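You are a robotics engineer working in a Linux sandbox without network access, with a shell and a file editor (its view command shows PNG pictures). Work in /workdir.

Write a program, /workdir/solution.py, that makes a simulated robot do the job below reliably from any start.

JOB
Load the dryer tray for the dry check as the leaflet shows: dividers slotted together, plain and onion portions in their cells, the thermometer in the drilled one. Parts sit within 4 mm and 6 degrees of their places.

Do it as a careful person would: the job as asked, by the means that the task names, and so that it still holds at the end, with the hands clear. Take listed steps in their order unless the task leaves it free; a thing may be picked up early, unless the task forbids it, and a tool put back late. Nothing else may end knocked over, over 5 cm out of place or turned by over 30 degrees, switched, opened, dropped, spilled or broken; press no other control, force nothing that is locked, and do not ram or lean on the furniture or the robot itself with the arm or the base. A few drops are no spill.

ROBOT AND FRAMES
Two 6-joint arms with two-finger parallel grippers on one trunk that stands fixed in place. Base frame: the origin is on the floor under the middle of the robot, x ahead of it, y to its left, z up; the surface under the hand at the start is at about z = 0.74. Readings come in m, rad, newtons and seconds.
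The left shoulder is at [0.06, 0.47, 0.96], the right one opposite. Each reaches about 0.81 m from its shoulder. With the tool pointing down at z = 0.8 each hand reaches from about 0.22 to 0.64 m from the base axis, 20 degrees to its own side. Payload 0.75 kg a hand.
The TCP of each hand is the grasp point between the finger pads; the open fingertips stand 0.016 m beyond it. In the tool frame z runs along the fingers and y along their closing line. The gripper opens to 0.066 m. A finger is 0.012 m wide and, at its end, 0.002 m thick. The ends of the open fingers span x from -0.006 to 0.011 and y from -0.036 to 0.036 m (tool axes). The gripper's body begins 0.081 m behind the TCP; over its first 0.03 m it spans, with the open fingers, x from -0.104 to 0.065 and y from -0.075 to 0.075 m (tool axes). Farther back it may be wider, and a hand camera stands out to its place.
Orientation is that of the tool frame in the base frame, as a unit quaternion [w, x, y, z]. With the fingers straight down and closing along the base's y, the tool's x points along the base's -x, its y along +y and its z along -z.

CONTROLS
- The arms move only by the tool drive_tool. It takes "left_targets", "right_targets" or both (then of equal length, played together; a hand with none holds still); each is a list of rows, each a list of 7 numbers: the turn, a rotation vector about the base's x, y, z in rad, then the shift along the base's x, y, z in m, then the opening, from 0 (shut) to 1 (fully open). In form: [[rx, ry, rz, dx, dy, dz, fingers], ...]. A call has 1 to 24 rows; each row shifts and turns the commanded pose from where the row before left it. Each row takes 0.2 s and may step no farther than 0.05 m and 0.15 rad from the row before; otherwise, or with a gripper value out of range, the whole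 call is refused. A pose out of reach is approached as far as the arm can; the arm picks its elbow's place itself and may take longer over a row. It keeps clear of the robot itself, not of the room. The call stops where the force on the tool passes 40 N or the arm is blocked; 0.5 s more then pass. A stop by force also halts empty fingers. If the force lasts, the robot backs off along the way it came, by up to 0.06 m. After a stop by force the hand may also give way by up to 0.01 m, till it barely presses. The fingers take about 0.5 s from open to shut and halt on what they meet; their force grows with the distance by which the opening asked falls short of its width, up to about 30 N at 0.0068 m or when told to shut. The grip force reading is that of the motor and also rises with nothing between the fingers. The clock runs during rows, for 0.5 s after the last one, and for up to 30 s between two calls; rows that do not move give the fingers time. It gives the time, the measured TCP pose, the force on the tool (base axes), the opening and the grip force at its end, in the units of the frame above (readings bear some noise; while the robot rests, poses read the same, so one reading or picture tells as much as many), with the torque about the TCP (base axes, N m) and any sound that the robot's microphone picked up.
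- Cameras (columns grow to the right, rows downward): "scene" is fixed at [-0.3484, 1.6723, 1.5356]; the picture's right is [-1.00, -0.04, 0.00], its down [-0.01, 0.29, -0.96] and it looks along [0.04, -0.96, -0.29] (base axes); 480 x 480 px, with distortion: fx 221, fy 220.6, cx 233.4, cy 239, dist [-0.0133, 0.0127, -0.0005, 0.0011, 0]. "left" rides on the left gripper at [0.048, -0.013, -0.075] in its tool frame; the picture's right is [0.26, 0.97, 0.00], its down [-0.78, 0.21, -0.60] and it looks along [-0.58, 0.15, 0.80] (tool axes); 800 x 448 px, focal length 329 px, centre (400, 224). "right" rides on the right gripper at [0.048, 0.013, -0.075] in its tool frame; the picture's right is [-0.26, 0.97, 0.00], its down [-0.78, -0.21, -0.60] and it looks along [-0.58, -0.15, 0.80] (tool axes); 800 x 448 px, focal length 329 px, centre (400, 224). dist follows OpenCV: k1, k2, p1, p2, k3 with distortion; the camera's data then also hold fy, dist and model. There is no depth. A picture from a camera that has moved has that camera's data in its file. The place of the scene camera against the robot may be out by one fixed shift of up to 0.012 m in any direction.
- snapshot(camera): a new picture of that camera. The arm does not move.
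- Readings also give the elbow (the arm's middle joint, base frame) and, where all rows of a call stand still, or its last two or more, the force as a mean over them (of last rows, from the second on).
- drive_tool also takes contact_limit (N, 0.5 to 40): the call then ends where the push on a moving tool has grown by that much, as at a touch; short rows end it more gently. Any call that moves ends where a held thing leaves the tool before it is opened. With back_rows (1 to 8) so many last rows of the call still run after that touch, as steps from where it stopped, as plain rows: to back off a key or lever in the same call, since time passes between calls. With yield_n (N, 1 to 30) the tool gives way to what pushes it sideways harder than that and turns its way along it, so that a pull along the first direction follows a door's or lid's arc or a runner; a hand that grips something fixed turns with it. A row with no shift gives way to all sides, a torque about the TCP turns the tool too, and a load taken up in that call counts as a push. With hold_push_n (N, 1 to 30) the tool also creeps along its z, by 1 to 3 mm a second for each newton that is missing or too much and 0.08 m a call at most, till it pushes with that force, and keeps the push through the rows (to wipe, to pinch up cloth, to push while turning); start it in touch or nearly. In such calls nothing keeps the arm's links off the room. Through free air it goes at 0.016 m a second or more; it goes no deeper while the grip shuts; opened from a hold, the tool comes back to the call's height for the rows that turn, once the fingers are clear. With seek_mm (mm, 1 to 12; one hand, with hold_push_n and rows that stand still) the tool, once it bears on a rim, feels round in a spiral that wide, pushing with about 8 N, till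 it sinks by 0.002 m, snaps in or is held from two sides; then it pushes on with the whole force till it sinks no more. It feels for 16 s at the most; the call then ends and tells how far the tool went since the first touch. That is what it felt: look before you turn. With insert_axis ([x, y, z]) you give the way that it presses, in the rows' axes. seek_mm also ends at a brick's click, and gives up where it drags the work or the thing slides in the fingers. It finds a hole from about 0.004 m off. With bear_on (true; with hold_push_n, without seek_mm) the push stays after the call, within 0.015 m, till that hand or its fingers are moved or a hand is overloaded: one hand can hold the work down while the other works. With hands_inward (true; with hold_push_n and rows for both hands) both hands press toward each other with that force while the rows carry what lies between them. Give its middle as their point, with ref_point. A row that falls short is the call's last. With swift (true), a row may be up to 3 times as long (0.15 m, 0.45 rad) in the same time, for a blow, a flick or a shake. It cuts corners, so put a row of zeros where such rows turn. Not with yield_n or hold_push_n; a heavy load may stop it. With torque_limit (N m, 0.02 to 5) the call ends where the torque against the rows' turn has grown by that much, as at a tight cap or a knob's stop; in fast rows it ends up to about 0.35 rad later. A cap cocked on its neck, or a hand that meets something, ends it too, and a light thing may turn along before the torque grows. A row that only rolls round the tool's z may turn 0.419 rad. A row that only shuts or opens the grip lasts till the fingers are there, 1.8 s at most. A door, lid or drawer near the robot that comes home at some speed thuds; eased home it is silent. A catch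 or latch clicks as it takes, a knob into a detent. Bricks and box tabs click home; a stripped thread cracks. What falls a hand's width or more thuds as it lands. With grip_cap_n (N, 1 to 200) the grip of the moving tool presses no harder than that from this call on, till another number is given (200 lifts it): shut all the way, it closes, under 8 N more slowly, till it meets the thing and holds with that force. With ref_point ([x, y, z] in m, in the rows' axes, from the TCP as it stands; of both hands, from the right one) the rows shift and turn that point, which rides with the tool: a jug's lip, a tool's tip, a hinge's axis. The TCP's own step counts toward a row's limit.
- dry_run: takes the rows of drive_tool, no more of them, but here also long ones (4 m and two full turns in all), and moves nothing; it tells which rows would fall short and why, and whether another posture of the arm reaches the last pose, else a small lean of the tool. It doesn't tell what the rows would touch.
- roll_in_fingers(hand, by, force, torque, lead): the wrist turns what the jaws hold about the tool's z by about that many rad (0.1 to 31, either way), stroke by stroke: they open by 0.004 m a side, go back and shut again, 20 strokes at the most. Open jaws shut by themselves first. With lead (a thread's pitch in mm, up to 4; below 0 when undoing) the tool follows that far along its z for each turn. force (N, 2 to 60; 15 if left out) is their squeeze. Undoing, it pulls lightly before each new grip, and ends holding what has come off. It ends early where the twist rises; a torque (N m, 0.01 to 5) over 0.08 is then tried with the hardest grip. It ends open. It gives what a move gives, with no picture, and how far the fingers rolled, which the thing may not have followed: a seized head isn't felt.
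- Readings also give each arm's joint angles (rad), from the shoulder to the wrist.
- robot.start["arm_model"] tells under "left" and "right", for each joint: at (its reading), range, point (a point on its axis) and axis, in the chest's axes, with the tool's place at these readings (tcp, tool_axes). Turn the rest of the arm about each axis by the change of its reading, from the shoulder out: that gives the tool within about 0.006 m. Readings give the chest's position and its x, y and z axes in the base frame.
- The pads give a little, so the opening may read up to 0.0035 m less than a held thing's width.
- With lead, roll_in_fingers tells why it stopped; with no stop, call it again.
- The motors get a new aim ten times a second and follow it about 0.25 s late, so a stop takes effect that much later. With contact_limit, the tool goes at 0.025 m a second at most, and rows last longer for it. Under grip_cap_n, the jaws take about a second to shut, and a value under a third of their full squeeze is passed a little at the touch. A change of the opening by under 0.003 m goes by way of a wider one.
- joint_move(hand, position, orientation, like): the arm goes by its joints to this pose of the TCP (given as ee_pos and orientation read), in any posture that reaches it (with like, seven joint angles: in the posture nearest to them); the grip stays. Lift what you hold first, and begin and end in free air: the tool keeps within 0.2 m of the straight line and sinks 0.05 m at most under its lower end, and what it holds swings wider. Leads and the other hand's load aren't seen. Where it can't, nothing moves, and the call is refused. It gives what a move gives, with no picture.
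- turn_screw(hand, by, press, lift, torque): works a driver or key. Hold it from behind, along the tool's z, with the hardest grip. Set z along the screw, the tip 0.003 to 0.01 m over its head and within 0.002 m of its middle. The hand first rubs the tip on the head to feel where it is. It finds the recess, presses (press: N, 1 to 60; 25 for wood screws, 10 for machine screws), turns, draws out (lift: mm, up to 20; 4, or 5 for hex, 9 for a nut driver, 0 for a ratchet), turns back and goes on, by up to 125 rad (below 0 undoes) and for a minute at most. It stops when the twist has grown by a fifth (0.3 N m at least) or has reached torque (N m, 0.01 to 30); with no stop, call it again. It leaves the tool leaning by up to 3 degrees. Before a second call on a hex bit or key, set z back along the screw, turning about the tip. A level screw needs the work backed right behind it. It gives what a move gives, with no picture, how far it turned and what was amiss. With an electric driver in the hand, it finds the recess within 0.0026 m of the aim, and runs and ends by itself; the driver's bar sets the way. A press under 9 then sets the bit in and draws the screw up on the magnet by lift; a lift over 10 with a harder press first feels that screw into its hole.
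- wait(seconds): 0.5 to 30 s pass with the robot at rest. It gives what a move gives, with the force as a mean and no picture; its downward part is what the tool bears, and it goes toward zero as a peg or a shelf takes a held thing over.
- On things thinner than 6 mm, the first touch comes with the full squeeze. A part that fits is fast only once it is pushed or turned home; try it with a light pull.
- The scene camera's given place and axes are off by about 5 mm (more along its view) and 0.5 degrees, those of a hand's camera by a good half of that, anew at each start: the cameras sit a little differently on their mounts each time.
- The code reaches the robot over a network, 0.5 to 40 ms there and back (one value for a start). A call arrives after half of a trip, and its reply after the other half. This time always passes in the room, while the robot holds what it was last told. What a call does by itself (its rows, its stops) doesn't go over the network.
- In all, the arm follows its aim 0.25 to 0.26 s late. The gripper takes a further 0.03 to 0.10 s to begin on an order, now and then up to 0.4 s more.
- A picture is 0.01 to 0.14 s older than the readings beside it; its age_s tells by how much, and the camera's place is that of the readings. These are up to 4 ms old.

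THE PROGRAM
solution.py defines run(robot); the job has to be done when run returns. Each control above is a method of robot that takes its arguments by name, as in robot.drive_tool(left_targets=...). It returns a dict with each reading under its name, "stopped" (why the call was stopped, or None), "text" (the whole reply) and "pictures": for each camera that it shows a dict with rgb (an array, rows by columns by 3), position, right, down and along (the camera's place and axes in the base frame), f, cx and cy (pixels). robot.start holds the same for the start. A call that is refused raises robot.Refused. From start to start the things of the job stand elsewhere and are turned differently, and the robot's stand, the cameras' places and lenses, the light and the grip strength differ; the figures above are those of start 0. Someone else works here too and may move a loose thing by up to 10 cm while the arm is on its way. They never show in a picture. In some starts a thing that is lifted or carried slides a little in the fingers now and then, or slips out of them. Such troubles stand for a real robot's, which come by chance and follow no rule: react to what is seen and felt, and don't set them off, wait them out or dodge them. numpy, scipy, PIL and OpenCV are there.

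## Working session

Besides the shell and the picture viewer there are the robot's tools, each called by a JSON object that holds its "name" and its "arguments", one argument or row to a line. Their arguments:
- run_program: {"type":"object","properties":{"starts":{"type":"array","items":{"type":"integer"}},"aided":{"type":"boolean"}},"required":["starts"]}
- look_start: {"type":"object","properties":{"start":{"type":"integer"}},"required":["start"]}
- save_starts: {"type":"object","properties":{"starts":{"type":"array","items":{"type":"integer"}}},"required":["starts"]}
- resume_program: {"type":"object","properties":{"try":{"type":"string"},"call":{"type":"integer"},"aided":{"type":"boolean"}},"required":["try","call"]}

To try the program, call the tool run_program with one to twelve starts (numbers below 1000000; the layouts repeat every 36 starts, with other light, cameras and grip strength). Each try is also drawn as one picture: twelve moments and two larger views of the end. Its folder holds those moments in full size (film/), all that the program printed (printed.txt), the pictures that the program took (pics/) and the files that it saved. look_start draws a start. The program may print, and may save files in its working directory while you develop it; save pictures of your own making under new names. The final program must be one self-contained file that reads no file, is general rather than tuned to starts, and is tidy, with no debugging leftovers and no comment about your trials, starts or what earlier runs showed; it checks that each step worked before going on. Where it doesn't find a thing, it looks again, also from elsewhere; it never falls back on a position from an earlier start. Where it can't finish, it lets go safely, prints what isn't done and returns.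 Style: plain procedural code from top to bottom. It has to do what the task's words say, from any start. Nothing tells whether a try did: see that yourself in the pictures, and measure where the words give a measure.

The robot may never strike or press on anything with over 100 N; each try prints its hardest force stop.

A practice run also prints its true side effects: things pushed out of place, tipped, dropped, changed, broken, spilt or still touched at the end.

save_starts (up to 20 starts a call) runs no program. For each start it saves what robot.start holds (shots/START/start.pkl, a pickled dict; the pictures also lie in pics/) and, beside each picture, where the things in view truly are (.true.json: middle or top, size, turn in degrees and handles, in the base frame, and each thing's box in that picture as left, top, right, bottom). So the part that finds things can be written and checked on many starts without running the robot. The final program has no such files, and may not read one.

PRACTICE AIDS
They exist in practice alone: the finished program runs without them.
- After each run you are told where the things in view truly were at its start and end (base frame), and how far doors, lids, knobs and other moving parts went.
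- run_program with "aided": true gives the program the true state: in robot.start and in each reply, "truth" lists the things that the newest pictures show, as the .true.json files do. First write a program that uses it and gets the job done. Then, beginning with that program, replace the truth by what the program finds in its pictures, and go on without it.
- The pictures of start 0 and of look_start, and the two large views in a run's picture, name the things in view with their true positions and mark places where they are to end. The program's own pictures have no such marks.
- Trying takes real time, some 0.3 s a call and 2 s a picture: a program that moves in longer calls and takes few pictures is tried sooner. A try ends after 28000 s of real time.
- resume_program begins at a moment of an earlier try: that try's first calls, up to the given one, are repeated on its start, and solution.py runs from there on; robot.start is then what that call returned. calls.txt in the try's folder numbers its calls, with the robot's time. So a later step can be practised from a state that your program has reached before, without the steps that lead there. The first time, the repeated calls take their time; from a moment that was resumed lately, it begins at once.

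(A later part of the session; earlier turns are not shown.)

```bash
cd /workdir && for d in runs/041*; do echo $d; grep -E "RESULT|TROUBLE|no nudge" $d/notes.txt | cut -c1-150 | sed 's/RESULT //; s/drilled//; s/, 0.762//; s/ 29\.[0-9]//;s/ 0\./ ./g' | head -17; done; grep -h stroke runs/041_start58/notes.txt | head -12;  grep -h stroke runs/041_start14/notes.txt | head -12
```

```text
runs/041_start14
121 None [10] est 10.6 dir 7.4 -7.5 off 2.7 -3.4 28.5  [[0.58, -0.075]]
138 1 [10] est 8.1 dir 5.1 -6.2 off 2.0 -4.0 28.8  [[0.579, -0.075]]
155 2 [10] est 10.6 dir 4.3 -9.6 off .5 -4.5 28.8  [[0.575, -0.07]]
174 3 [11] est 12.3 dir -12.1 1.6 off -5.5 .4 28.5  [[0.575, -0.07]]
191 0 [11] est 11.8 dir -4.1 -11.0 off -1.9 -4.9 28.8  [[0.575, -0.07]]
208 1 [11] est 9.6 dir -9.1 -3.0 off -5.4 -0.9 28.4  [[0.575, -0.071]]
226 2 [11] est 11.1 dir -3.0 -10.6 off -2.0 -4.9 28.8  [[0.575, -0.071]]
245 3 [11] est 10.8 dir -10.6 -1.6 off -5.7 -1.1  [[0.575, -0.071]]
263 0 [10] est 10.2 dir -6.4 -7.9 off -2.3 -4.2  [[0.575, -0.072]]
280 1 [11] est 10.5 dir -10.2 -2.3 off -5.4 -1.5 28.7  [[0.575, -0.072]]
298 2 [11] est 12.5 dir -1.1 -12.3 off -0.8 -4.9 28.6  [[0.576, -0.073]]
318 3 [11] est 11.5 dir -11.3 -1.7 off -5.7 .0 28.5  [[0.575, -0.073]]
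336 0 [11] est 12.1 dir -4.1 -11.3 off -2.4 -4.4 28.7  [[0.576, -0.073]]
runs/041_start42
116 None [2] est 3.4 dir -3.3 -0.7 off -1.8 .2  [[0.581, -0.126]]
133 1 [4] est 5.2 dir .2 -5.2 off -0.3 -2.2  [[0.582, -0.126]]
150 2 [9] est 10.3 dir -9.6 3.7 off -4.1 2.5  [[0.581, -0.126]]
169 3 [9] est 9.6 dir -2.5 -9.2 off -1.8 -3.7  [[0.582, -0.126]]
187 0 [10] est 9.5 dir -9.3 2.0 off -4.9 .7 28.9  [[0.582, -0.127]]
204 1 [9] est 10.6 dir -4.8 -9.4 off -1.7 -4.0  [[0.582, -0.127]]
221 2 [10] est 11.1 dir -10.9 1.7 off -4.7 1.1 28.9  [[0.582, -0.128]]
239 3 [9] est 10.3 dir -3.2 -9.7 off -1.2 -4.3  [[0.582, -0.129]]
256 0 [10] est 9.1 dir -8.7 2.6 off -5.1 .8  [[0.582, -0.129]]
273 1 [9] est 10.4 dir -5.5 -8.8 off -2.1 -3.8  [[0.583, -0.13]]
290 2 [10] est 11.0 dir -10.9 .9 off -4.7 1.1  [[0.582, -0.13]]
308 3 [9] est 10.2 dir -4.1 -9.3 off -1.6 -3.9  [[0.582, -0.13]]
325 0 [10] est 9.4 dir -9.0 2.5 off -5.0 .6  [[0.582, -0.131]]
runs/041_start58
141 None [10] est 10.9 dir -10.1 3.9 off -4.2 2.8  [[0.481, -0.125]]
158 0 [10] est 10.7 dir -0.1 -10.7 off -0.8 -4.7  [[0.482, -0.126]]
175 1 [9] est 8.8 dir -7.8 -4.0 off -4.6 -1.0  [[0.482, -0.126]]
193 2 [10] est 8.8 dir -0.7 -8.7 off -0.9 -4.4  [[0.482, -0.126]]
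212 3 [10] est 8.5 dir -8.4 .9 off -5.2 .6  [[0.482, -0.126]]
230 0 [10] est 11.0 dir -1.1 -10.9 off -0.8 -4.6  [[0.483, -0.127]]
247 1 [10] est 11.7 dir -11.4 -2.3 off -4.8 -0.5  [[0.483, -0.127]]
264 2 [11] est 11.3 dir .5 -11.2 off -0.1 -5.0  [[0.483, -0.128]]
282 3 [11] est 10.5 dir -10.4 -0.2 off -5.8 .0  [[0.483, -0.128]]
299 0 [11] est 11.7 dir -4.0 -10.9 off -1.3 -4.9  [[0.483, -0.129]]
316 1 [10] est 10.1 dir -8.9 -4.7 off -4.4 -1.5  [[0.483, -0.129]]
334 2 [11] est 10.1 dir -2.4 -9.8 off -1.5 -4.5 28.9  [[0.483, -0.13]]
352 3 [11] est 10.1 dir -9.8 -1.9 off -5.4 -0.5  [[0.484, -0.131]]
runs/041_start59
111 None [9] est 9.3 dir -9.0 -2.2 off -4.4 -1.6  [[0.532, -0.226]]
129 0 [9] est 10.1 dir -3.5 -9.4 off -1.6 -3.8  [[0.532, -0.226]]
146 1 [7] est 7.2 dir -7.0 1.3 off -3.4 .6  [[0.533, -0.228]]
165 2 [9] est 10.4 dir -3.7 -9.6 off -0.8 -4.2  [[0.533, -0.228]]
185 3 [8] est 7.9 dir -7.8 1.1 off -4.0 .7  [[0.533, -0.229]]
203 0 [9] est 10.0 dir -3.9 -9.2 off -1.9 -3.6  [[0.533, -0.23]]
222 1 [6] est 6.6 dir -6.5 1.1 off -3.3 .8  [[0.534, -0.231]]
240 2 [10] est 10.2 dir -4.2 -9.2 off -1.4 -4.0  [[0.534, -0.232]]
259 3 [8] est 9.8 dir -9.7 -0.2 off -4.0 1.7  [[0.534, -0.234]]
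277 0 [11] est 11.9 dir -7.8 -8.9 off -3.3 -3.4 28.9  [[0.535, -0.235]]
298 1 [11] est 10.6 dir -10.3 2.1 off -5.4 1.2 28.8  [[0.535, -0.236]]
315 2 [11] est 11.1 dir -7.2 -8.3 off -3.2 -3.2 28.8  [[0.535, -0.237]]
333 3 [11] est 10.0 dir -9.5 -2.9 off -5.0 -0.6 28.9  [[0.536, -0.237]]
runs/041_start65
42 TROUBLE the portion is not where it was 
124 None [4] est 5.8 dir .9 -5.7 off .4 -2.1  [[0.531, -0.126]]
142 1 [10] est 8.9 dir -8.5 -2.6 off -4.7 -1.3  [[0.531, -0.126]]
160 2 [11] est 11.7 dir .4 -11.6 off -0.2 -4.7  [[0.532, -0.127]]
180 3 [11] est 9.1 dir -7.1 -5.6 off -5.0 10.7 28.7  [[0.521, -0.113]]
197 0 [11] est 12.6 dir -0.1 -12.5 off -0.0 -5.3  [[0.524, -0.117]]
235 1 [11] est 10.7 dir -10.7 -0.5 off -5.4 -0.6 28.7  [[0.531, -0.127]]
252 2 [11] est 11.7 dir -3.8 -10.9 off -1.9 -4.3 28.9  [[0.531, -0.128]]
270 3 [11] est 10.0 dir -9.9 -1.3 off -5.7 -0.5 28.8  [[0.532, -0.128]]
288 0 [11] est 11.9 dir -3.9 -11.1 off -1.8 -4.6  [[0.532, -0.129]]
305 1 [11] est 9.6 dir -9.3 -2.2 off -5.2 -1.4 28.8  [[0.532, -0.13]]
322 2 [11] est 11.6 dir -3.3 -11.0 off -1.1 -4.9  [[0.533, -0.132]]
341 3 [11] est 11.1 dir -11.0 -0.9 off -5.4 -0.3 28.7  [[0.533, -0.132]]
358 0 [10] est 11.7 dir -4.2 -10.8 off -1.9 -4.4  [[0.533, -0.132]]
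147 stroke 6.6 -1.0 799.1 [([0.48, -0.124, 0.775], 10)]
148 stroke 1.0 0.1 799.0 [([0.48, -0.124, 0.775], 10)]
149 stroke 20.7 -0.0 798.5 [([0.481, -0.127, 0.775], 7)]
150 stroke 2.5 0.2 799.4 [([0.482, -0.128, 0.775], 10)]
164 stroke 7.3 0.4 796.7 [([0.482, -0.128, 0.775], 10)]
165 stroke 2.4 0.4 796.5 [([0.482, -0.128, 0.775], 10)]
166 stroke 19.9 1.1 796.2 [([0.481, -0.128, 0.775], 8)]
167 stroke 3.6 0.9 795.9 [([0.48, -0.126, 0.775], 9)]
182 stroke 7.8 0.4 795.9 [([0.48, -0.126, 0.775], 9)]
183 stroke 2.4 0.4 795.7 [([0.479, -0.125, 0.775], 10)]
184 stroke 21.5 0.7 794.8 [([0.481, -0.127, 0.775], 7)]
185 stroke 3.2 0.7 794.6 [([0.482, -0.128, 0.775], 10)]
127 stroke 6.8 -1.1 794.0 [([0.581, -0.077, 0.775], 10)]
128 stroke 0.9 0.2 793.8 [([0.581, -0.077, 0.775], 10)]
129 stroke 20.1 0.3 792.8 [([0.58, -0.076, 0.775], 4)]
130 stroke 2.8 1.1 792.6 [([0.579, -0.075, 0.775], 0)]
144 stroke 5.7 1.3 794.3 [([0.58, -0.077, 0.775], 10)]
145 stroke 3.3 -0.5 793.5 [([0.58, -0.077, 0.775], 10)]
146 stroke 22.4 2.7 792.4 [([0.578, -0.074, 0.775], 11)]
147 stroke 5.2 -2.3 794.7 [([0.574, -0.071, 0.775], 6)]
162 stroke 7.1 -2.4 795.4 [([0.576, -0.072, 0.775], 10)]
163 stroke -0.4 -1.1 795.4 [([0.576, -0.073, 0.775], 10)]
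165 stroke 22.1 -2.3 795.1 [([0.573, -0.07, 0.775], 11)]
166 stroke 0.2 0.1 795.3 [([0.573, -0.07, 0.775], 11)]
```

```bash
cd /workdir && ls && wc -l src/*.py && cat build.sh && cat src/a_base.py src/b_arm.py
```

```text
all2.sh
an1.py
an2.py
an3.py
build.sh
c14.py
c54.py
c67.py
c87.py
col1.py
cr.py
e1.py
e2.py
e3.py
e4.py
ed.py
exp1.py
exp2.py
fg1.py
fg2.py
fg3.py
fg4.py
fin.py
fit1.py
fit2.py
fit7.txt
fr1.py
fr2.py
fr3.py
fr4.py
fr5.py
geo.py
j1.py
j2.py
j3.py
j4.py
j5.py
j6.py
j7.py
jl.py
k2.py
kin.py
ks.py
ks2.py
ks3.py
ks4.py
lf.py
lib0.py
lint.py
mm.py
mont.py
nt.sh
o1.py
o10.py
o11.py
o12.py
o13.py
o14.py
o15.py
o2.py
o3.py
o4.py
o5.py
o6.py
o7.py
o8.py
o9.py
off.py
ov.py
p1.py
pics
plot.py
pm.py
q1.py
q2.py
q3.py
q4.py
q5.py
q6.py
q7.py
rp.py
runs
sh1.py
shots
solution.py
src
src_bak1
src_bak2
src_bak3
src_bak4
src_bak5
src_bak6
st1.py
start0
sv.py
tab.py
tab2.py
tab3.py
tt.py
v
vis0.py
wl.py
    73 src/a_base.py
   247 src/b_arm.py
   106 src/c_things.py
   264 src/d_see.py
   129 src/e_find.py
   178 src/ef_thermo.py
   265 src/f_plan.py
   203 src/g_look.py
   322 src/h_handle.py
   245 src/k_job.py
    86 src/m_run.py
    25 src/t_div.py
    30 src/t_drag.py
    14 src/t_flip.py
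     7 src/t_job.py
     7 src/t_leaf.py
    25 src/t_m2.py
    18 src/t_m3.py
    23 src/t_motion.py
    24 src/t_push.py
    34 src/t_seat.py
    25 src/t_set.py
    12 src/t_survey.py
    17 src/t_th.py
    19 src/t_trim.py
    82 src/z_dev.py
  2480 total
#!/bin/sh
# build.sh test_file : library parts + dev harness + test
cd /workdir/src && cat $(ls [a-s]_*.py ef_*.py | sort) z_dev.py "$@" > ../solution.py && python -c "import ast;ast.parse(open('/workdir/solution.py').read())"
"""Load the dryer tray: dividers, portions and thermometer, in the leaflet's order."""
import itertools
from types import SimpleNamespace

import cv2
import numpy as np
from scipy.spatial.transform import Rotation

HANDS = ("left", "right")
UP = np.array([0.0, 0.0, 1.0])


class Trouble(Exception):
    """A step has failed."""


# ------------------------------------------------------------------ geometry

def turn(vector):
    return Rotation.from_rotvec(vector).as_matrix()


def turn_of(matrix):
    return Rotation.from_matrix(matrix).as_rotvec()


def frame(rotation, position):
    pose = np.eye(4)
    pose[:3, :3], pose[:3, 3] = rotation, position
    return pose


def shift(x=0.0, y=0.0, z=0.0):
    return frame(np.eye(3), (x, y, z))


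def about(axis, angle):
    """A turn about the x (0), y (1) or z (2) axis, as a pose."""
    pose, i, j = np.eye(4), (axis + 1) % 3, (axis + 2) % 3
    pose[i, i] = pose[j, j] = np.cos(angle)
    pose[j, i], pose[i, j] = np.sin(angle), -np.sin(angle)
    return pose


def flat(x, y, z, yaw):
    return shift(x, y, z) @ about(2, yaw)


def yaw_of(pose):
    return np.arctan2(pose[1, 0], pose[0, 0])


def inverse(pose):
    return frame(pose[:3, :3].T, -pose[:3, :3].T @ pose[:3, 3])


def place_of(pose, points):
    return np.asarray(points) @ pose[:3, :3].T + pose[:3, 3]


def nudged(pose, step):
    """The pose after a shift and a turn about its own origin, both in outer axes."""
    return frame(turn(step[3:]) @ pose[:3, :3], pose[:3, 3] + step[:3])


def step_between(a, b):
    return np.r_[b[:3, 3] - a[:3, 3], turn_of(b[:3, :3] @ a[:3, :3].T)]


def unit(vector):
    return vector / np.linalg.norm(vector, axis=-1, keepdims=True)


# ------------------------------------------------------------------ the arms

SHOULDER = (0.06, 0.47, 0.96)
ELBOW_OFFSET, UPPER_ARM, FOREARM, HAND_LENGTH = 0.0595, 0.3, 0.3, 0.2
JOINT_LOW = np.array([-2.0, -1.0, 0.5, -2.2, 0.25, -2.95])
JOINT_HIGH = np.array([2.0, 1.21, 2.6, 2.2, 2.1, 2.95])
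STIFFNESS = np.array([43.0, 133.0, 227.0, 25.0, 85.0, 14.0])
STRETCHED_ELBOW, FULL_OPENING = 0.92, 0.066


def new_arm(name, start):
    """An arm's state. Offsets, base and mount are refined from its camera's pictures."""
    side = 1 if name == "left" else -1
    arm = SimpleNamespace(name=name, side=side, offsets=np.zeros(6), fingers=1.0,
                          base=shift(SHOULDER[0], side * SHOULDER[1], SHOULDER[2]),
                          play=np.zeros(6), keenness=1.0)
    arm.given_base = arm.base.copy()
    read_arm(arm, start)
    picture = start["pictures"][name]
    axes = np.array([picture["right"], picture["down"], picture["along"]]).T
    arm.mount = inverse(tool_pose(arm)) @ frame(turn(turn_of(axes)), picture["position"])
    arm.given_mount = arm.mount.copy()
    arm.focal, arm.centre = picture["f"], np.array([picture["cx"], picture["cy"]]) - 0.5
    return arm


def chain(side, base, q):
    """The tool's pose, and each joint's axis and a point on it."""
    pose, axes, points = base, [], []
    links = (None, None, shift(ELBOW_OFFSET, 0, UPPER_ARM), shift(0, 0, FOREARM), None, None)
    for angle, axis, link in zip(q, (2, 1, 1, 2, 1, 2), links):
        sign = -side if axis == 2 else 1
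        pose = (pose if link is None else pose @ link) @ about(axis, sign * angle)
        axes.append(sign * pose[:3, axis])
        points.append(pose[:3, 3])
    return pose @ shift(0, 0, HAND_LENGTH), np.array(axes), np.array(points)


def tool_pose(arm, q=None):
    """Where the tool truly is at these joint readings."""
    return chain(arm.side, arm.base, (arm.q if q is None else q) + arm.offsets)[0]


def joints_for(arm, poses):
    """The joint readings that put the tool at a pose (or at each of many), or as near as the arm stretches."""
    local = np.moveaxis(inverse(arm.base) @ poses, (-2, -1), (0, 1))
    x, y, z = local[:3, 3] - HAND_LENGTH * local[:3, 2]
    chord, out = np.hypot(ELBOW_OFFSET, UPPER_ARM), np.hypot(x, y)
    crank, heading = np.arctan2(ELBOW_OFFSET, UPPER_ARM), np.arctan2(y, x)
    bend = np.arccos(np.clip((out**2 + z**2 - chord**2 - FOREARM**2) / (2 * chord * FOREARM), -1, 1))
    shoulder = np.arctan2(out, z) - crank - np.arctan2(FOREARM * np.sin(bend), chord + FOREARM * np.cos(bend))
    pitch = shoulder + bend + crank
    ahead = np.cos(heading) * local[0] + np.sin(heading) * local[1]
    across = np.cos(heading) * local[1] - np.sin(heading) * local[0]
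    under, along = np.cos(pitch) * ahead - np.sin(pitch) * local[2], np.sin(pitch) * ahead + np.cos(pitch) * local[2]
    return np.stack([-arm.side * heading, shoulder, bend + crank, -arm.side * np.arctan2(across[2], under[2]),
                     np.arccos(np.clip(along[2], -1, 1)), -arm.side * np.arctan2(along[1], -along[0])],
                    axis=-1) - arm.offsets


def joint_margin(arm, poses):
    """How far the joints stay from their limits at a pose (or at each of many); below zero it is out of reach."""
    q = joints_for(arm, poses)
    return np.minimum(q - JOINT_LOW, JOINT_HIGH - q).min(axis=-1)


def read_arm(arm, reply):
    q = np.delete(reply[arm.name + "_joint angles"], 2)
    pose, axes, points = chain(arm.side, arm.given_base, q)
    levers = np.cross(axes, pose[:3, 3] - points).T
    miss = reply[arm.name + "_ee_pos"] - pose[:3, 3]
    arm.q = q + levers.T @ np.linalg.solve(levers @ levers.T + 0.05 * np.eye(3), miss)
    arm.width = reply[arm.name + "_grip_width"]
    arm.force = np.array(reply[arm.name + "_force"])
    arm.torques = np.r_[np.cross(axes[:3], points[4] - points[:3]) @ arm.force,
                        axes[3:] @ reply[arm.name + "_ft_torque"]]


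def half_play(q):
    """Half of the stretch over which friction holds each joint while its command moves."""
    stretch = UPPER_ARM * np.sin(q[1] + 0.2) + FOREARM * np.sin(q[1] + q[2])
    return np.array([0.0028, 0.0085 + 0.023 * stretch, 0.0068, 0.002, 0.0033, 0.0038])


def sag(q):
    """How far the joints rest from their commands, friction apart."""
    return np.array([0, 0.018 + half_play(q)[1], -0.017, 0, 0.002, 0])


def commands_along(arm, path, relax):
    """Joint commands that make the joints follow the path: each reversal first takes up the play.
    With `relax`, a joint that pauses stops pulling against its friction."""
    play, last = np.clip(arm.play, -1, 1), arm.q
    commands = [last + arm.play * half_play(last) - sag(last)]
    for q in path:
        moving = np.abs(q - last) > 0.0009
        way = np.sign(q - last)
        play = np.where(moving, way * np.maximum(way * play, arm.keenness), play * (not relax))
        if len(commands) == 1 and len(path) > 1 and np.abs(play - arm.play).max() > 0.5:
            commands.append(last + play * half_play(last) - sag(last))
        last = np.where(moving, q, last)
        commands.append(last + play * half_play(last) - sag(last))
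    return commands, play


def by_turns(w, paths):
    """What is left of the paths, in stairs on which a stretched arm moves its shoulder and its elbow by turns."""
    now = np.array([w.arms[hand].q for hand in paths])
    points = np.stack(list(paths.values()), axis=1)
    points, stairs = [now, *points[np.abs(points - now).sum(axis=(1, 2)).argmin():]], []
        if min(a[:, 2].min(), b[:, 2].min()) > STRETCHED_ELBOW:
            stairs.append(b)
            continue
        steps = np.linspace(a, b, 2 + int(np.abs(b - a)[:, 2].max() / 0.025))
        for low, high in zip(steps, steps[1:]):
            corner = high.copy()
            corner[:, 1:3] = np.minimum(low, high)[:, 1:3]
            stairs += [corner, corner, high, high]
    return dict(zip(paths, np.stack(stairs, axis=1)))


def rows_for(arm, commands, fingers):
    poses = [chain(arm.side, arm.given_base, q)[0] for q in commands]
    steps = [step_between(a, b) for a, b in zip(poses, poses[1:])]
    return [[*map(float, step[3:]), *map(float, step[:3]), float(fingers)] for step in steps]


def split_long(rows):
    """Cut rows that step too far into equal parts, for all hands alike."""
    count = max(map(len, rows.values()))
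    rows = {hand: [[0.0] * 6 + r[0][6:]] * (count - len(r)) + r for hand, r in rows.items()}
    result = {hand: [] for hand in rows}
    for i in range(count):
        parts = 1 + int(max(max(np.linalg.norm(r[i][:3]) / 0.149, np.linalg.norm(r[i][3:6]) / 0.049)
                            for r in rows.values()))
        for hand, r in rows.items():
            result[hand] += [[value / parts for value in r[i][:6]] + r[i][6:]] * parts
    return result


def drive(w, rows, **options):
    """Play rows of any number and read the arms. A call that is stopped is a trouble."""
    for first in range(0, max(map(len, rows.values())), 24):
        reply = w.robot.drive_tool(**{hand + "_targets": r[first:first + 24] for hand, r in rows.items()}, **options)
        for arm in w.arms.values():
            read_arm(arm, reply)
        if reply["stopped"]:
            for arm in (w.arms[hand] for hand in rows):
                arm.play = np.clip(([0, 0.8, 0.2, 0, 0, 0] - arm.torques) / STIFFNESS / half_play(arm.q), -1, 1)
            raise Trouble("a move was stopped: " + reply["stopped"])


def follow(w, paths, rest=1, touching=False, relax=False):
    """Drive the hands along joint paths of equal length; what a touching hand falls short by stays as a push.

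    In a stretched arm the friction of shoulder and elbow together can read as a force that stops the call.
    """
    plans = {hand: commands_along(w.arms[hand], path, relax) for hand, path in paths.items()}
    try:
        drive(w, split_long({hand: rows_for(w.arms[hand], commands + commands[-1:] * rest, w.arms[hand].fingers)
                             for hand, (commands, _) in plans.items()}))
    except Trouble as stop:
        if relax or "force" not in str(stop) or all(w.arms[hand].q[2] > STRETCHED_ELBOW for hand in paths):
            raise
        note(w, "by turns", str(stop)[:60], [w.arms[hand].q[1:3].round(2).tolist() for hand in paths])
        return follow(w, by_turns(w, paths), rest, touching, relax=True)
    for hand, (_, play) in plans.items():
        arm = w.arms[hand]
        short = paths[hand][-1] - arm.q
        blocked = touching & (np.abs(short) > 0.004)
        arm.play = play + blocked * short / half_play(arm.q)


def without_reversal(arm, q):
    """Joints near q that spare the shoulder a small reversal, whose play would spoil a fine move."""
    back = arm.q[1] - q[1]
    if not 0 < back * np.clip(arm.play[1], -1, 1) < 0.012:
        return q
    pose, axes, points = chain(arm.side, arm.base, q + arm.offsets)
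    effect = (np.c_[np.cross(axes, pose[:3, 3] - points), axes] * [1, 1, 0.3, 0.1, 0.1, 0.1]).T
    others = np.linalg.lstsq(np.delete(effect, 1, axis=1), -back * effect[:, 1], rcond=None)[0]
    return q + np.insert(others, 1, back)


def line(w, goals, pace=0.03, rest=1, touching=False):
    """Move the tools in straight lines to their goals, by `pace` metres a row."""
    starts = {hand: tool_pose(w.arms[hand]) for hand in goals}
    steps = {hand: step_between(starts[hand], goal) for hand, goal in goals.items()}
    count = 1 + int(max(max(np.linalg.norm(s[:3]), np.linalg.norm(s[3:]) / 4) for s in steps.values()) / pace)
    paths = {}
    for hand in goals:
        arm = w.arms[hand]
        path = joints_for(arm, np.array([nudged(starts[hand], steps[hand] * (i + 1) / count) for i in range(count)]))
        path = np.clip(np.unwrap([arm.q, *path], axis=0)[1:], JOINT_LOW - 0.1, JOINT_HIGH + [0.1, 0.01, 0.1, 0.1, 0.1, 0.1])
        paths[hand] = [without_reversal(arm, q) for q in path] if pace < 0.015 else path
    follow(w, paths, rest, touching)


def miss_of(w, goals):
    return max((goal[:3, 3] - tool_pose(w.arms[hand])[:3, 3] for hand, goal in goals.items()), key=np.linalg.norm)


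def raised(goals, height):
    return {hand: shift(z=height) @ goal for hand, goal in goals.items()}


def settle(w, goals, tolerance=0.0009, touching=False, axes=2):
    """Move to the goals slowly, and again while the tools stand beside them; after an overshoot, less keenly."""
    arms, before = [w.arms[hand] for hand in goals], np.zeros(axes)
    try:
        for _ in range(6):
            line(w, goals, 0.008, touching=touching)
            miss = miss_of(w, goals)[:axes]
            if np.abs(miss).max() < tolerance:
                break
            for arm in arms:
                arm.keenness *= 0.6 if miss @ before < 0 else 1
            before = miss
    finally:
        for arm in arms:
            arm.keenness = 1.0


def travel(w, goals, arch=0.04, pace=0.04):
    """Move the tools in arches through free air; the wrists turn as their joints allow."""
    ends = {hand: joints_for(w.arms[hand], goal) for hand, goal in goals.items()}
    starts = {hand: tool_pose(w.arms[hand]) for hand in goals}
    count = 1 + int(max(max(np.linalg.norm(goals[hand][:3, 3] - starts[hand][:3, 3]),
                            np.abs(ends[hand] - w.arms[hand].q).max() / 3) for hand in goals) / pace)
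    paths = {hand: [] for hand in goals}
    for (hand, goal), i in itertools.product(goals.items(), range(count)):
        arm, part = w.arms[hand], (i + 1) / count
        q = arm.q + part * (ends[hand] - arm.q)
        pose = tool_pose(arm, q)
        pose[:3, 3] = starts[hand][:3, 3] + part * (goal[:3, 3] - starts[hand][:3, 3])
        pose[2, 3] += min(arch, 0.02 * (i + 1), 0.02 * (count - 1 - i))
        paths[hand].append(joints_for(arm, pose) if joint_margin(arm, pose) > -0.02 else q)
    follow(w, paths, rest=2)


def set_fingers(w, hands, width):
    for hand in hands:
        w.arms[hand].fingers = min(width / FULL_OPENING, 1.0)
    drive(w, {hand: [[0.0] * 6 + [w.arms[hand].fingers]] for hand in hands})
```

```bash
cd /workdir && cat src/h_handle.py
```

```text
# ------------------------------------------------------------------ picking and placing

ROUGHLY, AFLOAT, FIRST_TOUCH = 0.006, 0.0025, 0.055
WIDTHS = {"portion": (0.05, 0.0615), "cross": (0.0008, 0.006), "long": (0.0008, 0.006), "tray": (0.002, 0.012),
          "stem": (0.0006, 0.005), "dial": (0.012, 0.032), "side": (-0.004, 0.004)}
HOLE_PLAY, RIGHT_OVER, JUST_OVER, STROKE_PACE = 0.00165, 0.004, 0.0024, 0.0012
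ENTRIES = {"long": ENTRY, "cross": 0.013, "portion": ENTRY, "thermometer": 0.018}
TRIES = ((0, 0), (0, 0.0022), (0, -0.0022), (0.002, 0), (-0.002, 0))
SLIPS = sorted(itertools.product((0, -0.012, 0.012), (0, 0.008, 0.015), (0, -0.2, 0.2, -0.45, 0.45)),
               key=lambda slip: np.abs(slip) @ (30, 20, 1))


def check_grip(w, plan):
    low, high = WIDTHS[plan.part]
    if not all(low <= w.arms[hand].width <= high for hand in plan.grips):
        raise Trouble(f"the {plan.thing.name} is not in the fingers")


def squared(grip, planned):
    """A tool's pose in a thing's frame, once the fingers have centred the thing and turned it square."""
    closing = planned[:3, 1]
    return nudged(grip, np.r_[closing * (closing @ (planned - grip)[:3, 3]), np.cross(grip[:3, 1], closing)])


def tools_for(plan, pose):
    """The poses of the hands that put the thing at this pose."""
    return {hand: pose @ grip for hand, grip in plan.grips.items()}


def reach_for(w, plan):
    """Look at the thing from close by, then lower the open fingers to it."""
    thing, hands = plan.thing, list(plan.grips)
    goals = tools_for(plan, thing.pose)
    go_to(w, {hand: drawn_back(tool, HOVER) for hand, tool in goals.items()})
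    line(w, {hand: drawn_back(tool, CLOSE) for hand, tool in goals.items()}, 0.012, rest=2)
    views, expected, sort = [look(w, hand) for hand in hands], thing.pose, thing.sort
    measured = thing.name in COUNTS and thing.in_tray and thing.inspected
    refit(w, views, thing, KNOWN if measured else SLID if len(hands) > 1 else STILL)
    note(w, "before", thing, step_between(expected, thing.pose))
    if thing.seen < (0.15 if thing.name == "thermometer" else 0.35) or thing.ends_seen < 0.3:
        raise Trouble(f"the {thing.name} is not where it was")
    if thing.name == "portion" and not thing.handled:
        sort_portion(thing, views)
        if thing.sort != sort:
            raise Trouble(f"the portion is {thing.sort}, not {sort}")
    for hand in hands:
        w.arms[hand].fingers = OPENINGS[plan.part] / FULL_OPENING
    goals = tools_for(plan, thing.pose)
    settle(w, raised(goals, ENTRY), 0.0012)
    line(w, goals, 0.008, touching=True)
    note(w, "down", thing, miss_of(w, goals))
    if 0.003 < np.linalg.norm(miss_of(w, goals)) < 0.009:
        for hand in hands:
            w.arms[hand].play = np.clip(w.arms[hand].play, -1, 1)
        line(w, goals, 0.008, touching=True)
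        note(w, "down again", thing, miss_of(w, goals))
    if np.linalg.norm(miss_of(w, goals)) > 0.006:
        raise Trouble(f"the fingers are held up on their way to the {thing.name}")
    thing.handled, thing.inspected, thing.tolerance, w.finished = thing.handled + 1, False, ROUGHLY, False


def take_hold(w, plan):
    """Close the fingers on a thing; on a portion in two stages, as a quick grip may flip one that lies aslant."""
    thing, hands = plan.thing, list(plan.grips)
    reach_for(w, plan)
    if plan.part == "portion":
        set_fingers(w, hands, FIRST_TOUCH)
    set_fingers(w, hands, 0)
    note(w, "shut", thing, miss_of(w, tools_for(plan, thing.pose)))
    check_grip(w, plan)
    plan.grips = {hand: squared(inverse(thing.pose) @ tool_pose(w.arms[hand]), grip) for hand, grip in plan.grips.items()}


def let_go(w, plan):
    """Open the fingers and draw them back. Returns pictures of the thing from there."""
    thing, hands = plan.thing, list(plan.grips)
    thing.pose, thing.hand = where(w, thing), None
    set_fingers(w, hands, OPENINGS[plan.part])
    tools = {hand: tool_pose(w.arms[hand]) for hand in hands}
    line(w, raised(tools, ENTRY + 0.004), 0.013, rest=0)
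    line(w, {hand: drawn_back(tool, HOVER) for hand, tool in tools.items()}, 0.02, rest=1)
    set_fingers(w, hands, FULL_OPENING)
    return [look(w, hand) for hand in hands]


def watchers_for(w, hand, target):
    """Bring the other hand's camera to where it sees the target from its own side. Returns that hand, if any."""
    other = w.arms[HANDS[hand == "left"]]
    _, tool = viewpoint(w, other, target, -other.side * np.pi / 2, 1.0, 0.22,
                        hand_boxes(tool_pose(w.arms[hand]), w.arms[hand].width))
    if tool is None:
        return []
    travel(w, {other.name: tool})
    return [other.name]


def see_held(w, plan, watchers, base=None):
    """Find how the thing sits in the fingers, as against what it is going onto; it may have slid or swung in them.
    Returns whether it is found."""
    check_grip(w, plan)
    thing, held, doubt = plan.thing, plan.thing.pose, HELD
    views = [look(w, hand) for hand in plan.grips] + [look(w, hand, WATCHING) for hand in watchers]
    if base and base.sort == "drilled":
        views, doubt = [view for view in views if centre_on_hole(view, base)], HELD * (1, 3, 1, 1, 1, 1)
        note(w, "hole", [(view.arm.name, mm(view.slack[:2])) for view in views])
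        if not views:
            raise Trouble("the hole is not where it was")
    if thing.name in TWO_HANDED:
        refit(w, views, thing, KNOWN)
        note(w, "held", thing, step_between(held, thing.pose))
        return True
    enough, matches = 0.2 if thing.name == "thermometer" else 0.55, []
    for along, down, swing in SLIPS:
        thing.pose = shift(along, 0, PINCH + down) @ about(1, swing) @ shift(z=-PINCH) @ held
        refit(w, views, thing, doubt)
        matches.append((thing.seen * min(2 * thing.ends_seen, 1) * (1 if matches else 1.35), thing.pose))
        if matches[-1][0] > 1.35 * enough:
            break
    score, thing.pose = max(matches, key=lambda match: match[0])
    note(w, "held", thing, step_between(held, thing.pose), len(matches), score)
    if score < enough:
        thing.pose = held
    plan.grips = {thing.hand: inverse(thing.pose)}
    return score >= enough


def check_held(w, plan, watchers, base=None):
    if not see_held(w, plan, watchers, base):
        raise Trouble(f"the {plan.thing.name} sits badly in the fingers")


def check_room(w, plan, goal):
    """See that the hands, as they now hold the thing, can still put it at the goal."""
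    around = obstacles(room_boxes(w, plan.thing))
    for hand, tool in tools_for(plan, goal).items():
        if joint_margin(w.arms[hand], tool) < -0.06 or clearance(around, place_of(tool, BODY_POINTS)) < 0:
            raise Trouble(f"the {plan.thing.name} has swung too far in the fingers")


def set_down(w, plan, base, place):
    """Lower the held thing to a place in the base thing's frame, or just beside, till it sits.
    Returns any hand that watches."""
    thing, watchers = plan.thing, []
    line(w, tools_for(plan, lifted(base.pose @ place)), 0.025, rest=2 * (thing.name == "portion"))
    if np.linalg.norm(step_between(where(w, thing), base.pose @ place)[3:]) > 0.3:
        raise Trouble(f"the {thing.name} cannot be turned to its place")
    if thing.name == "portion":
        see_held(w, plan, [])
        check_room(w, plan, base.pose @ place)
    line(w, tools_for(plan, shift(z=0.03) @ base.pose @ place), 0.012, rest=2)
    if base.sort in ("long", "drilled"):
        watchers = watchers_for(w, thing.hand, where(w, thing)[:3, 3] - (0, 0, 0.03 * (base.sort == "drilled")))
    for aside in TRIES:
        check_held(w, plan, watchers, base)
        check_room(w, plan, base.pose @ place)
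        goals = tools_for(plan, shift(*aside) @ base.pose @ place)
        if thing.name == "cross":
            line(w, raised(goals, ENTRY), 0.008)
        settle(w, raised(goals, ENTRIES[thing.name]))
        note(w, "entry", thing, miss_of(w, raised(goals, ENTRIES[thing.name])))
        line(w, goals, 0.006, touching=True)
        miss = miss_of(w, goals)
        note(w, "lower", thing, miss)
        if miss[2] > -0.005:
            goals = tools_for(plan, base.pose @ place)
            if thing.name != "thermometer" and np.abs(miss_of(w, goals)[:2]).max() > 0.0012:
                settle(w, raised(goals, AFLOAT - min(miss[2], 0)), 0.0011)
                note(w, "lower again", thing, miss_of(w, goals))
            return watchers
        line(w, raised(goals, 0.032), 0.012, rest=2)
    raise Trouble(f"the {thing.name} does not go down into its place")


def back_off(w, hand):
    """Open a hand in the air and draw it back along its fingers."""
    set_fingers(w, [hand], w.arms[hand].width + 0.016)
    line(w, {hand: tool_pose(w.arms[hand]) @ shift(z=-0.03)}, 0.012, rest=0)
    w.arms[hand].fingers = 1.0
    line(w, {hand: tool_pose(w.arms[hand]) @ shift(0.014, 0, -0.04)}, 0.02, rest=3)


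def hand_over(w, plan, onward):
    """Pass the thermometer from the left hand, which holds its stem, to the right hand, which takes its dial."""
    thing, left, right = plan.thing, w.arms["left"], w.arms["right"]
    offer, take = plan_meeting(w, plan.grips["left"], onward.grips["right"])
    grip = plan.grips["left"] @ inverse(offer) @ take
    line(w, {"left": lifted(tool_pose(left), MEETING_HEIGHT)}, 0.025, rest=0)
    travel(w, {"left": offer}, arch=0)
    travel(w, {"right": where(w, thing) @ grip @ shift(0.014, 0, -HOVER)}, arch=0.02)
    try:
        check_held(w, plan, ["right"])
        goal = where(w, thing) @ grip
        right.fingers = OPENINGS["dial"] / FULL_OPENING
        line(w, {"right": goal @ shift(z=-0.025)}, 0.012)
        settle(w, {"right": goal}, 0.0013, axes=3)
        note(w, "meet", thing, miss_of(w, {"right": goal}))
        set_fingers(w, ["right"], 0)
        note(w, "shut", thing, miss_of(w, {"right": goal}))
        check_grip(w, onward)
    except Trouble:
        back_off(w, "right")
        raise
    taken = onward.grips["right"] @ inverse(grip) @ squared(inverse(where(w, thing)) @ tool_pose(right), grip)
    thing.pose, thing.hand = inverse(taken), "right"
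    plan.part, plan.grips, plan.end = "dial", {"right": taken}, onward.end
    back_off(w, "left")
    check_held(w, plan, ["left"])
    park_others(w, ["right"], arch=0)
    travel(w, {"right": lifted(plan.end @ taken, MEETING_HEIGHT)}, arch=0)


def lowest(thing, pose):
    return min(place_of(pose, (low + high) / 2 + CORNERS * (high - low))[:, 2].min() for low, high in thing.kind.solids)


def put_back(w, plan, origin, tools):
    """Return a held thing to where it lay and the tools took it, as deep as it now hangs in the fingers.
    A thermometer that has changed hands is set down before the tray."""
    thing, held = plan.thing, where(w, plan.thing)
    line(w, tools_for(plan, lifted(held, max(held[2, 3], CARRY_HEIGHT))), 0.016)
    if thing.hand in tools:
        end = tools[thing.hand] @ thing.pose
        end = shift(z=lowest(thing, origin) - lowest(thing, end)) @ end
    else:
        end = frame(plan.end[:3, :3], (w.tray.pose[0, 3] - 0.18, -0.05, BOARD_TOP + STEM_END + 0.002))
    if thing.name == "thermometer":
        travel(w, tools_for(plan, lifted(end, MEETING_HEIGHT)), arch=0)
    for pose in (lifted(end), end):
        line(w, tools_for(plan, pose), 0.016, touching=True)


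def carry(w, plan, base, onward=None):
    """Pick a thing up and set it down at the end of the plan, or of an onward plan for the other hand.
    That end rides with the base thing."""
    thing, hand = plan.thing, next(iter(plan.grips))
    place = inverse(base.pose) @ (onward or plan).end
    take_hold(w, plan)
    origin, tools = thing.pose, tools_for(plan, thing.pose)
    thing.pose, thing.hand, thing.in_tray = inverse(plan.grips[hand]), hand, False
    try:
        line(w, tools_for(plan, lifted(origin)), 0.016, rest=0)
        check_grip(w, plan)
        if onward:
            hand_over(w, plan, onward)
        watchers = set_down(w, plan, base, place)
    except Trouble:
        park_others(w, plan.grips, arch=0)
        holding = [w.arms[hand].width > WIDTHS["stem"][0] for hand in plan.grips]
        if all(holding):
            put_back(w, plan, origin, tools)
        elif any(holding):
            line(w, tools_for(plan, lifted(where(w, thing), TRAY_FLOOR + 0.032)), 0.016)
        raise
    views = let_go(w, plan) + [look(w, hand, WATCHING) for hand in watchers]
    park_others(w, plan.grips)
    if thing.name == "portion":
        thing.pose = resting(w, thing.name, *thing.pose[:2, 3], yaw_of(thing.pose))
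        refit(w, views, thing, RELEASED, (0.004, 0.002, 0.001))
    if thing.name in ("long", "cross") or thing.name == "portion" and thing.seen < 0.45:
        locate(w, views, thing)
    thing.in_tray = over_tray(w, *thing.pose[:2, 3])
    note(w, "placed", thing, step_between(base.pose @ place, thing.pose))
    if thing.name != "thermometer" and (thing.seen < 0.4 or not lies_at(thing, base.pose @ place)):
        raise Trouble(f"the {thing.name} is not where it was put")


def slide(w, plan):
    """Shift the tray on the board, or a thing by a little in the tray, by as much as the plan says."""
    thing, change = plan.thing, inverse(plan.thing.pose) @ plan.end
    take_hold(w, plan)
    end = thing.pose @ change
    goals = raised(tools_for(plan, end), AFLOAT * (thing is not w.tray))
    settle(w, goals, touching=thing is w.tray)
    note(w, "slid", thing, miss_of(w, goals))
    move_to(w, thing, shift(*-miss_of(w, goals)[:2]) @ end)
    refit(w, let_go(w, plan), thing, LYING if thing is w.tray else KNOWN, (0.012, 0.008, 0.004, 0.002, 0.001))
    note(w, "slid to", thing, step_between(end, thing.pose))
    if thing.seen < 0.3:
        raise Trouble(f"the {thing.name} is not where it was put")


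def push_round(w, plan):
    """Turn a portion where it lies with the tips of the shut fingers, and find it again."""
    thing = plan.thing
    take_hold(w, plan)
    for share in (1, 0.85):
        line(w, tools_for(plan, shift(*share * plan.stroke) @ thing.pose), 0.006)
    thing.pose = resting(w, thing.name, *plan.end[:2, 3], yaw_of(plan.end))
    let_go(w, plan)
    find_again(w, thing)


def set_upright(w, thing, portion):
    """Set a thermometer that leans in its hole nearly upright, by slow strokes of the open fingers against its dial:
    right over to one side, which takes its tip to the hole's other wall, then back till it leans a little on that wall."""
    arm, middle, axis = w.arms["right"], thing.pose[:3, 3], thing.pose[:3, 2]
    tool = flat(*middle, np.arctan2(*(middle - arm.base[:3, 3])[1::-1])) @ SLANTED_GRIP
    to_hole = (portion.pose[:3, 3] - middle - (SEATED - 0.011) * axis - HOLE_PLAY * unit(axis * (1, 1, 0))) / 2
    plan = new_plan(thing, "dial", {"right": inverse(thing.pose) @ tool}, thing.pose, 0)
    reach_for(w, plan)
    hole, over = thing.pose[:3, 3] + to_hole, np.copysign(1, axis @ tool[:3, 1]) * tool[:3, 1]
    for way, beyond in ((over, RIGHT_OVER - 0.002), (over, RIGHT_OVER), (-over, JUST_OVER - 0.0025), (-over, JUST_OVER)):
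        stroke = (hole - tool_pose(arm)[:3, 3]) @ way + beyond + arm.width / 2 - DIAL_RADIUS
        line(w, {"right": shift(*stroke * way) @ tool_pose(arm)}, STROKE_PACE)
        note(w, "stroke", mm(np.array([stroke, (hole - tool_pose(arm)[:3, 3]) @ way + beyond + arm.width / 2 - DIAL_RADIUS, tool_pose(arm)[2, 3]])),
             [(x["centre"], x["tilt"]) for x in w.robot.truth or [] if "button" in x["name"]])
    set_fingers(w, ["right"], arm.width + 0.012)
    line(w, {"right": shift(z=HOVER) @ tool_pose(arm)}, 0.013)


def withdraw(w):
    """Let go of everything and raise the hands."""
    for thing in w.things:
        thing.pose, thing.hand = where(w, thing), None
    for hand, arm in w.arms.items():
        tool = tool_pose(arm)
        if arm.fingers < 1 or tool[2, 3] < CARRY_HEIGHT:
            set_fingers(w, [hand], arm.width + 0.016)
            line(w, {hand: shift(z=max(CARRY_HEIGHT + 0.01 - tool[2, 3], 0.02)) @ tool}, 0.016)
            set_fingers(w, [hand], FULL_OPENING)
```

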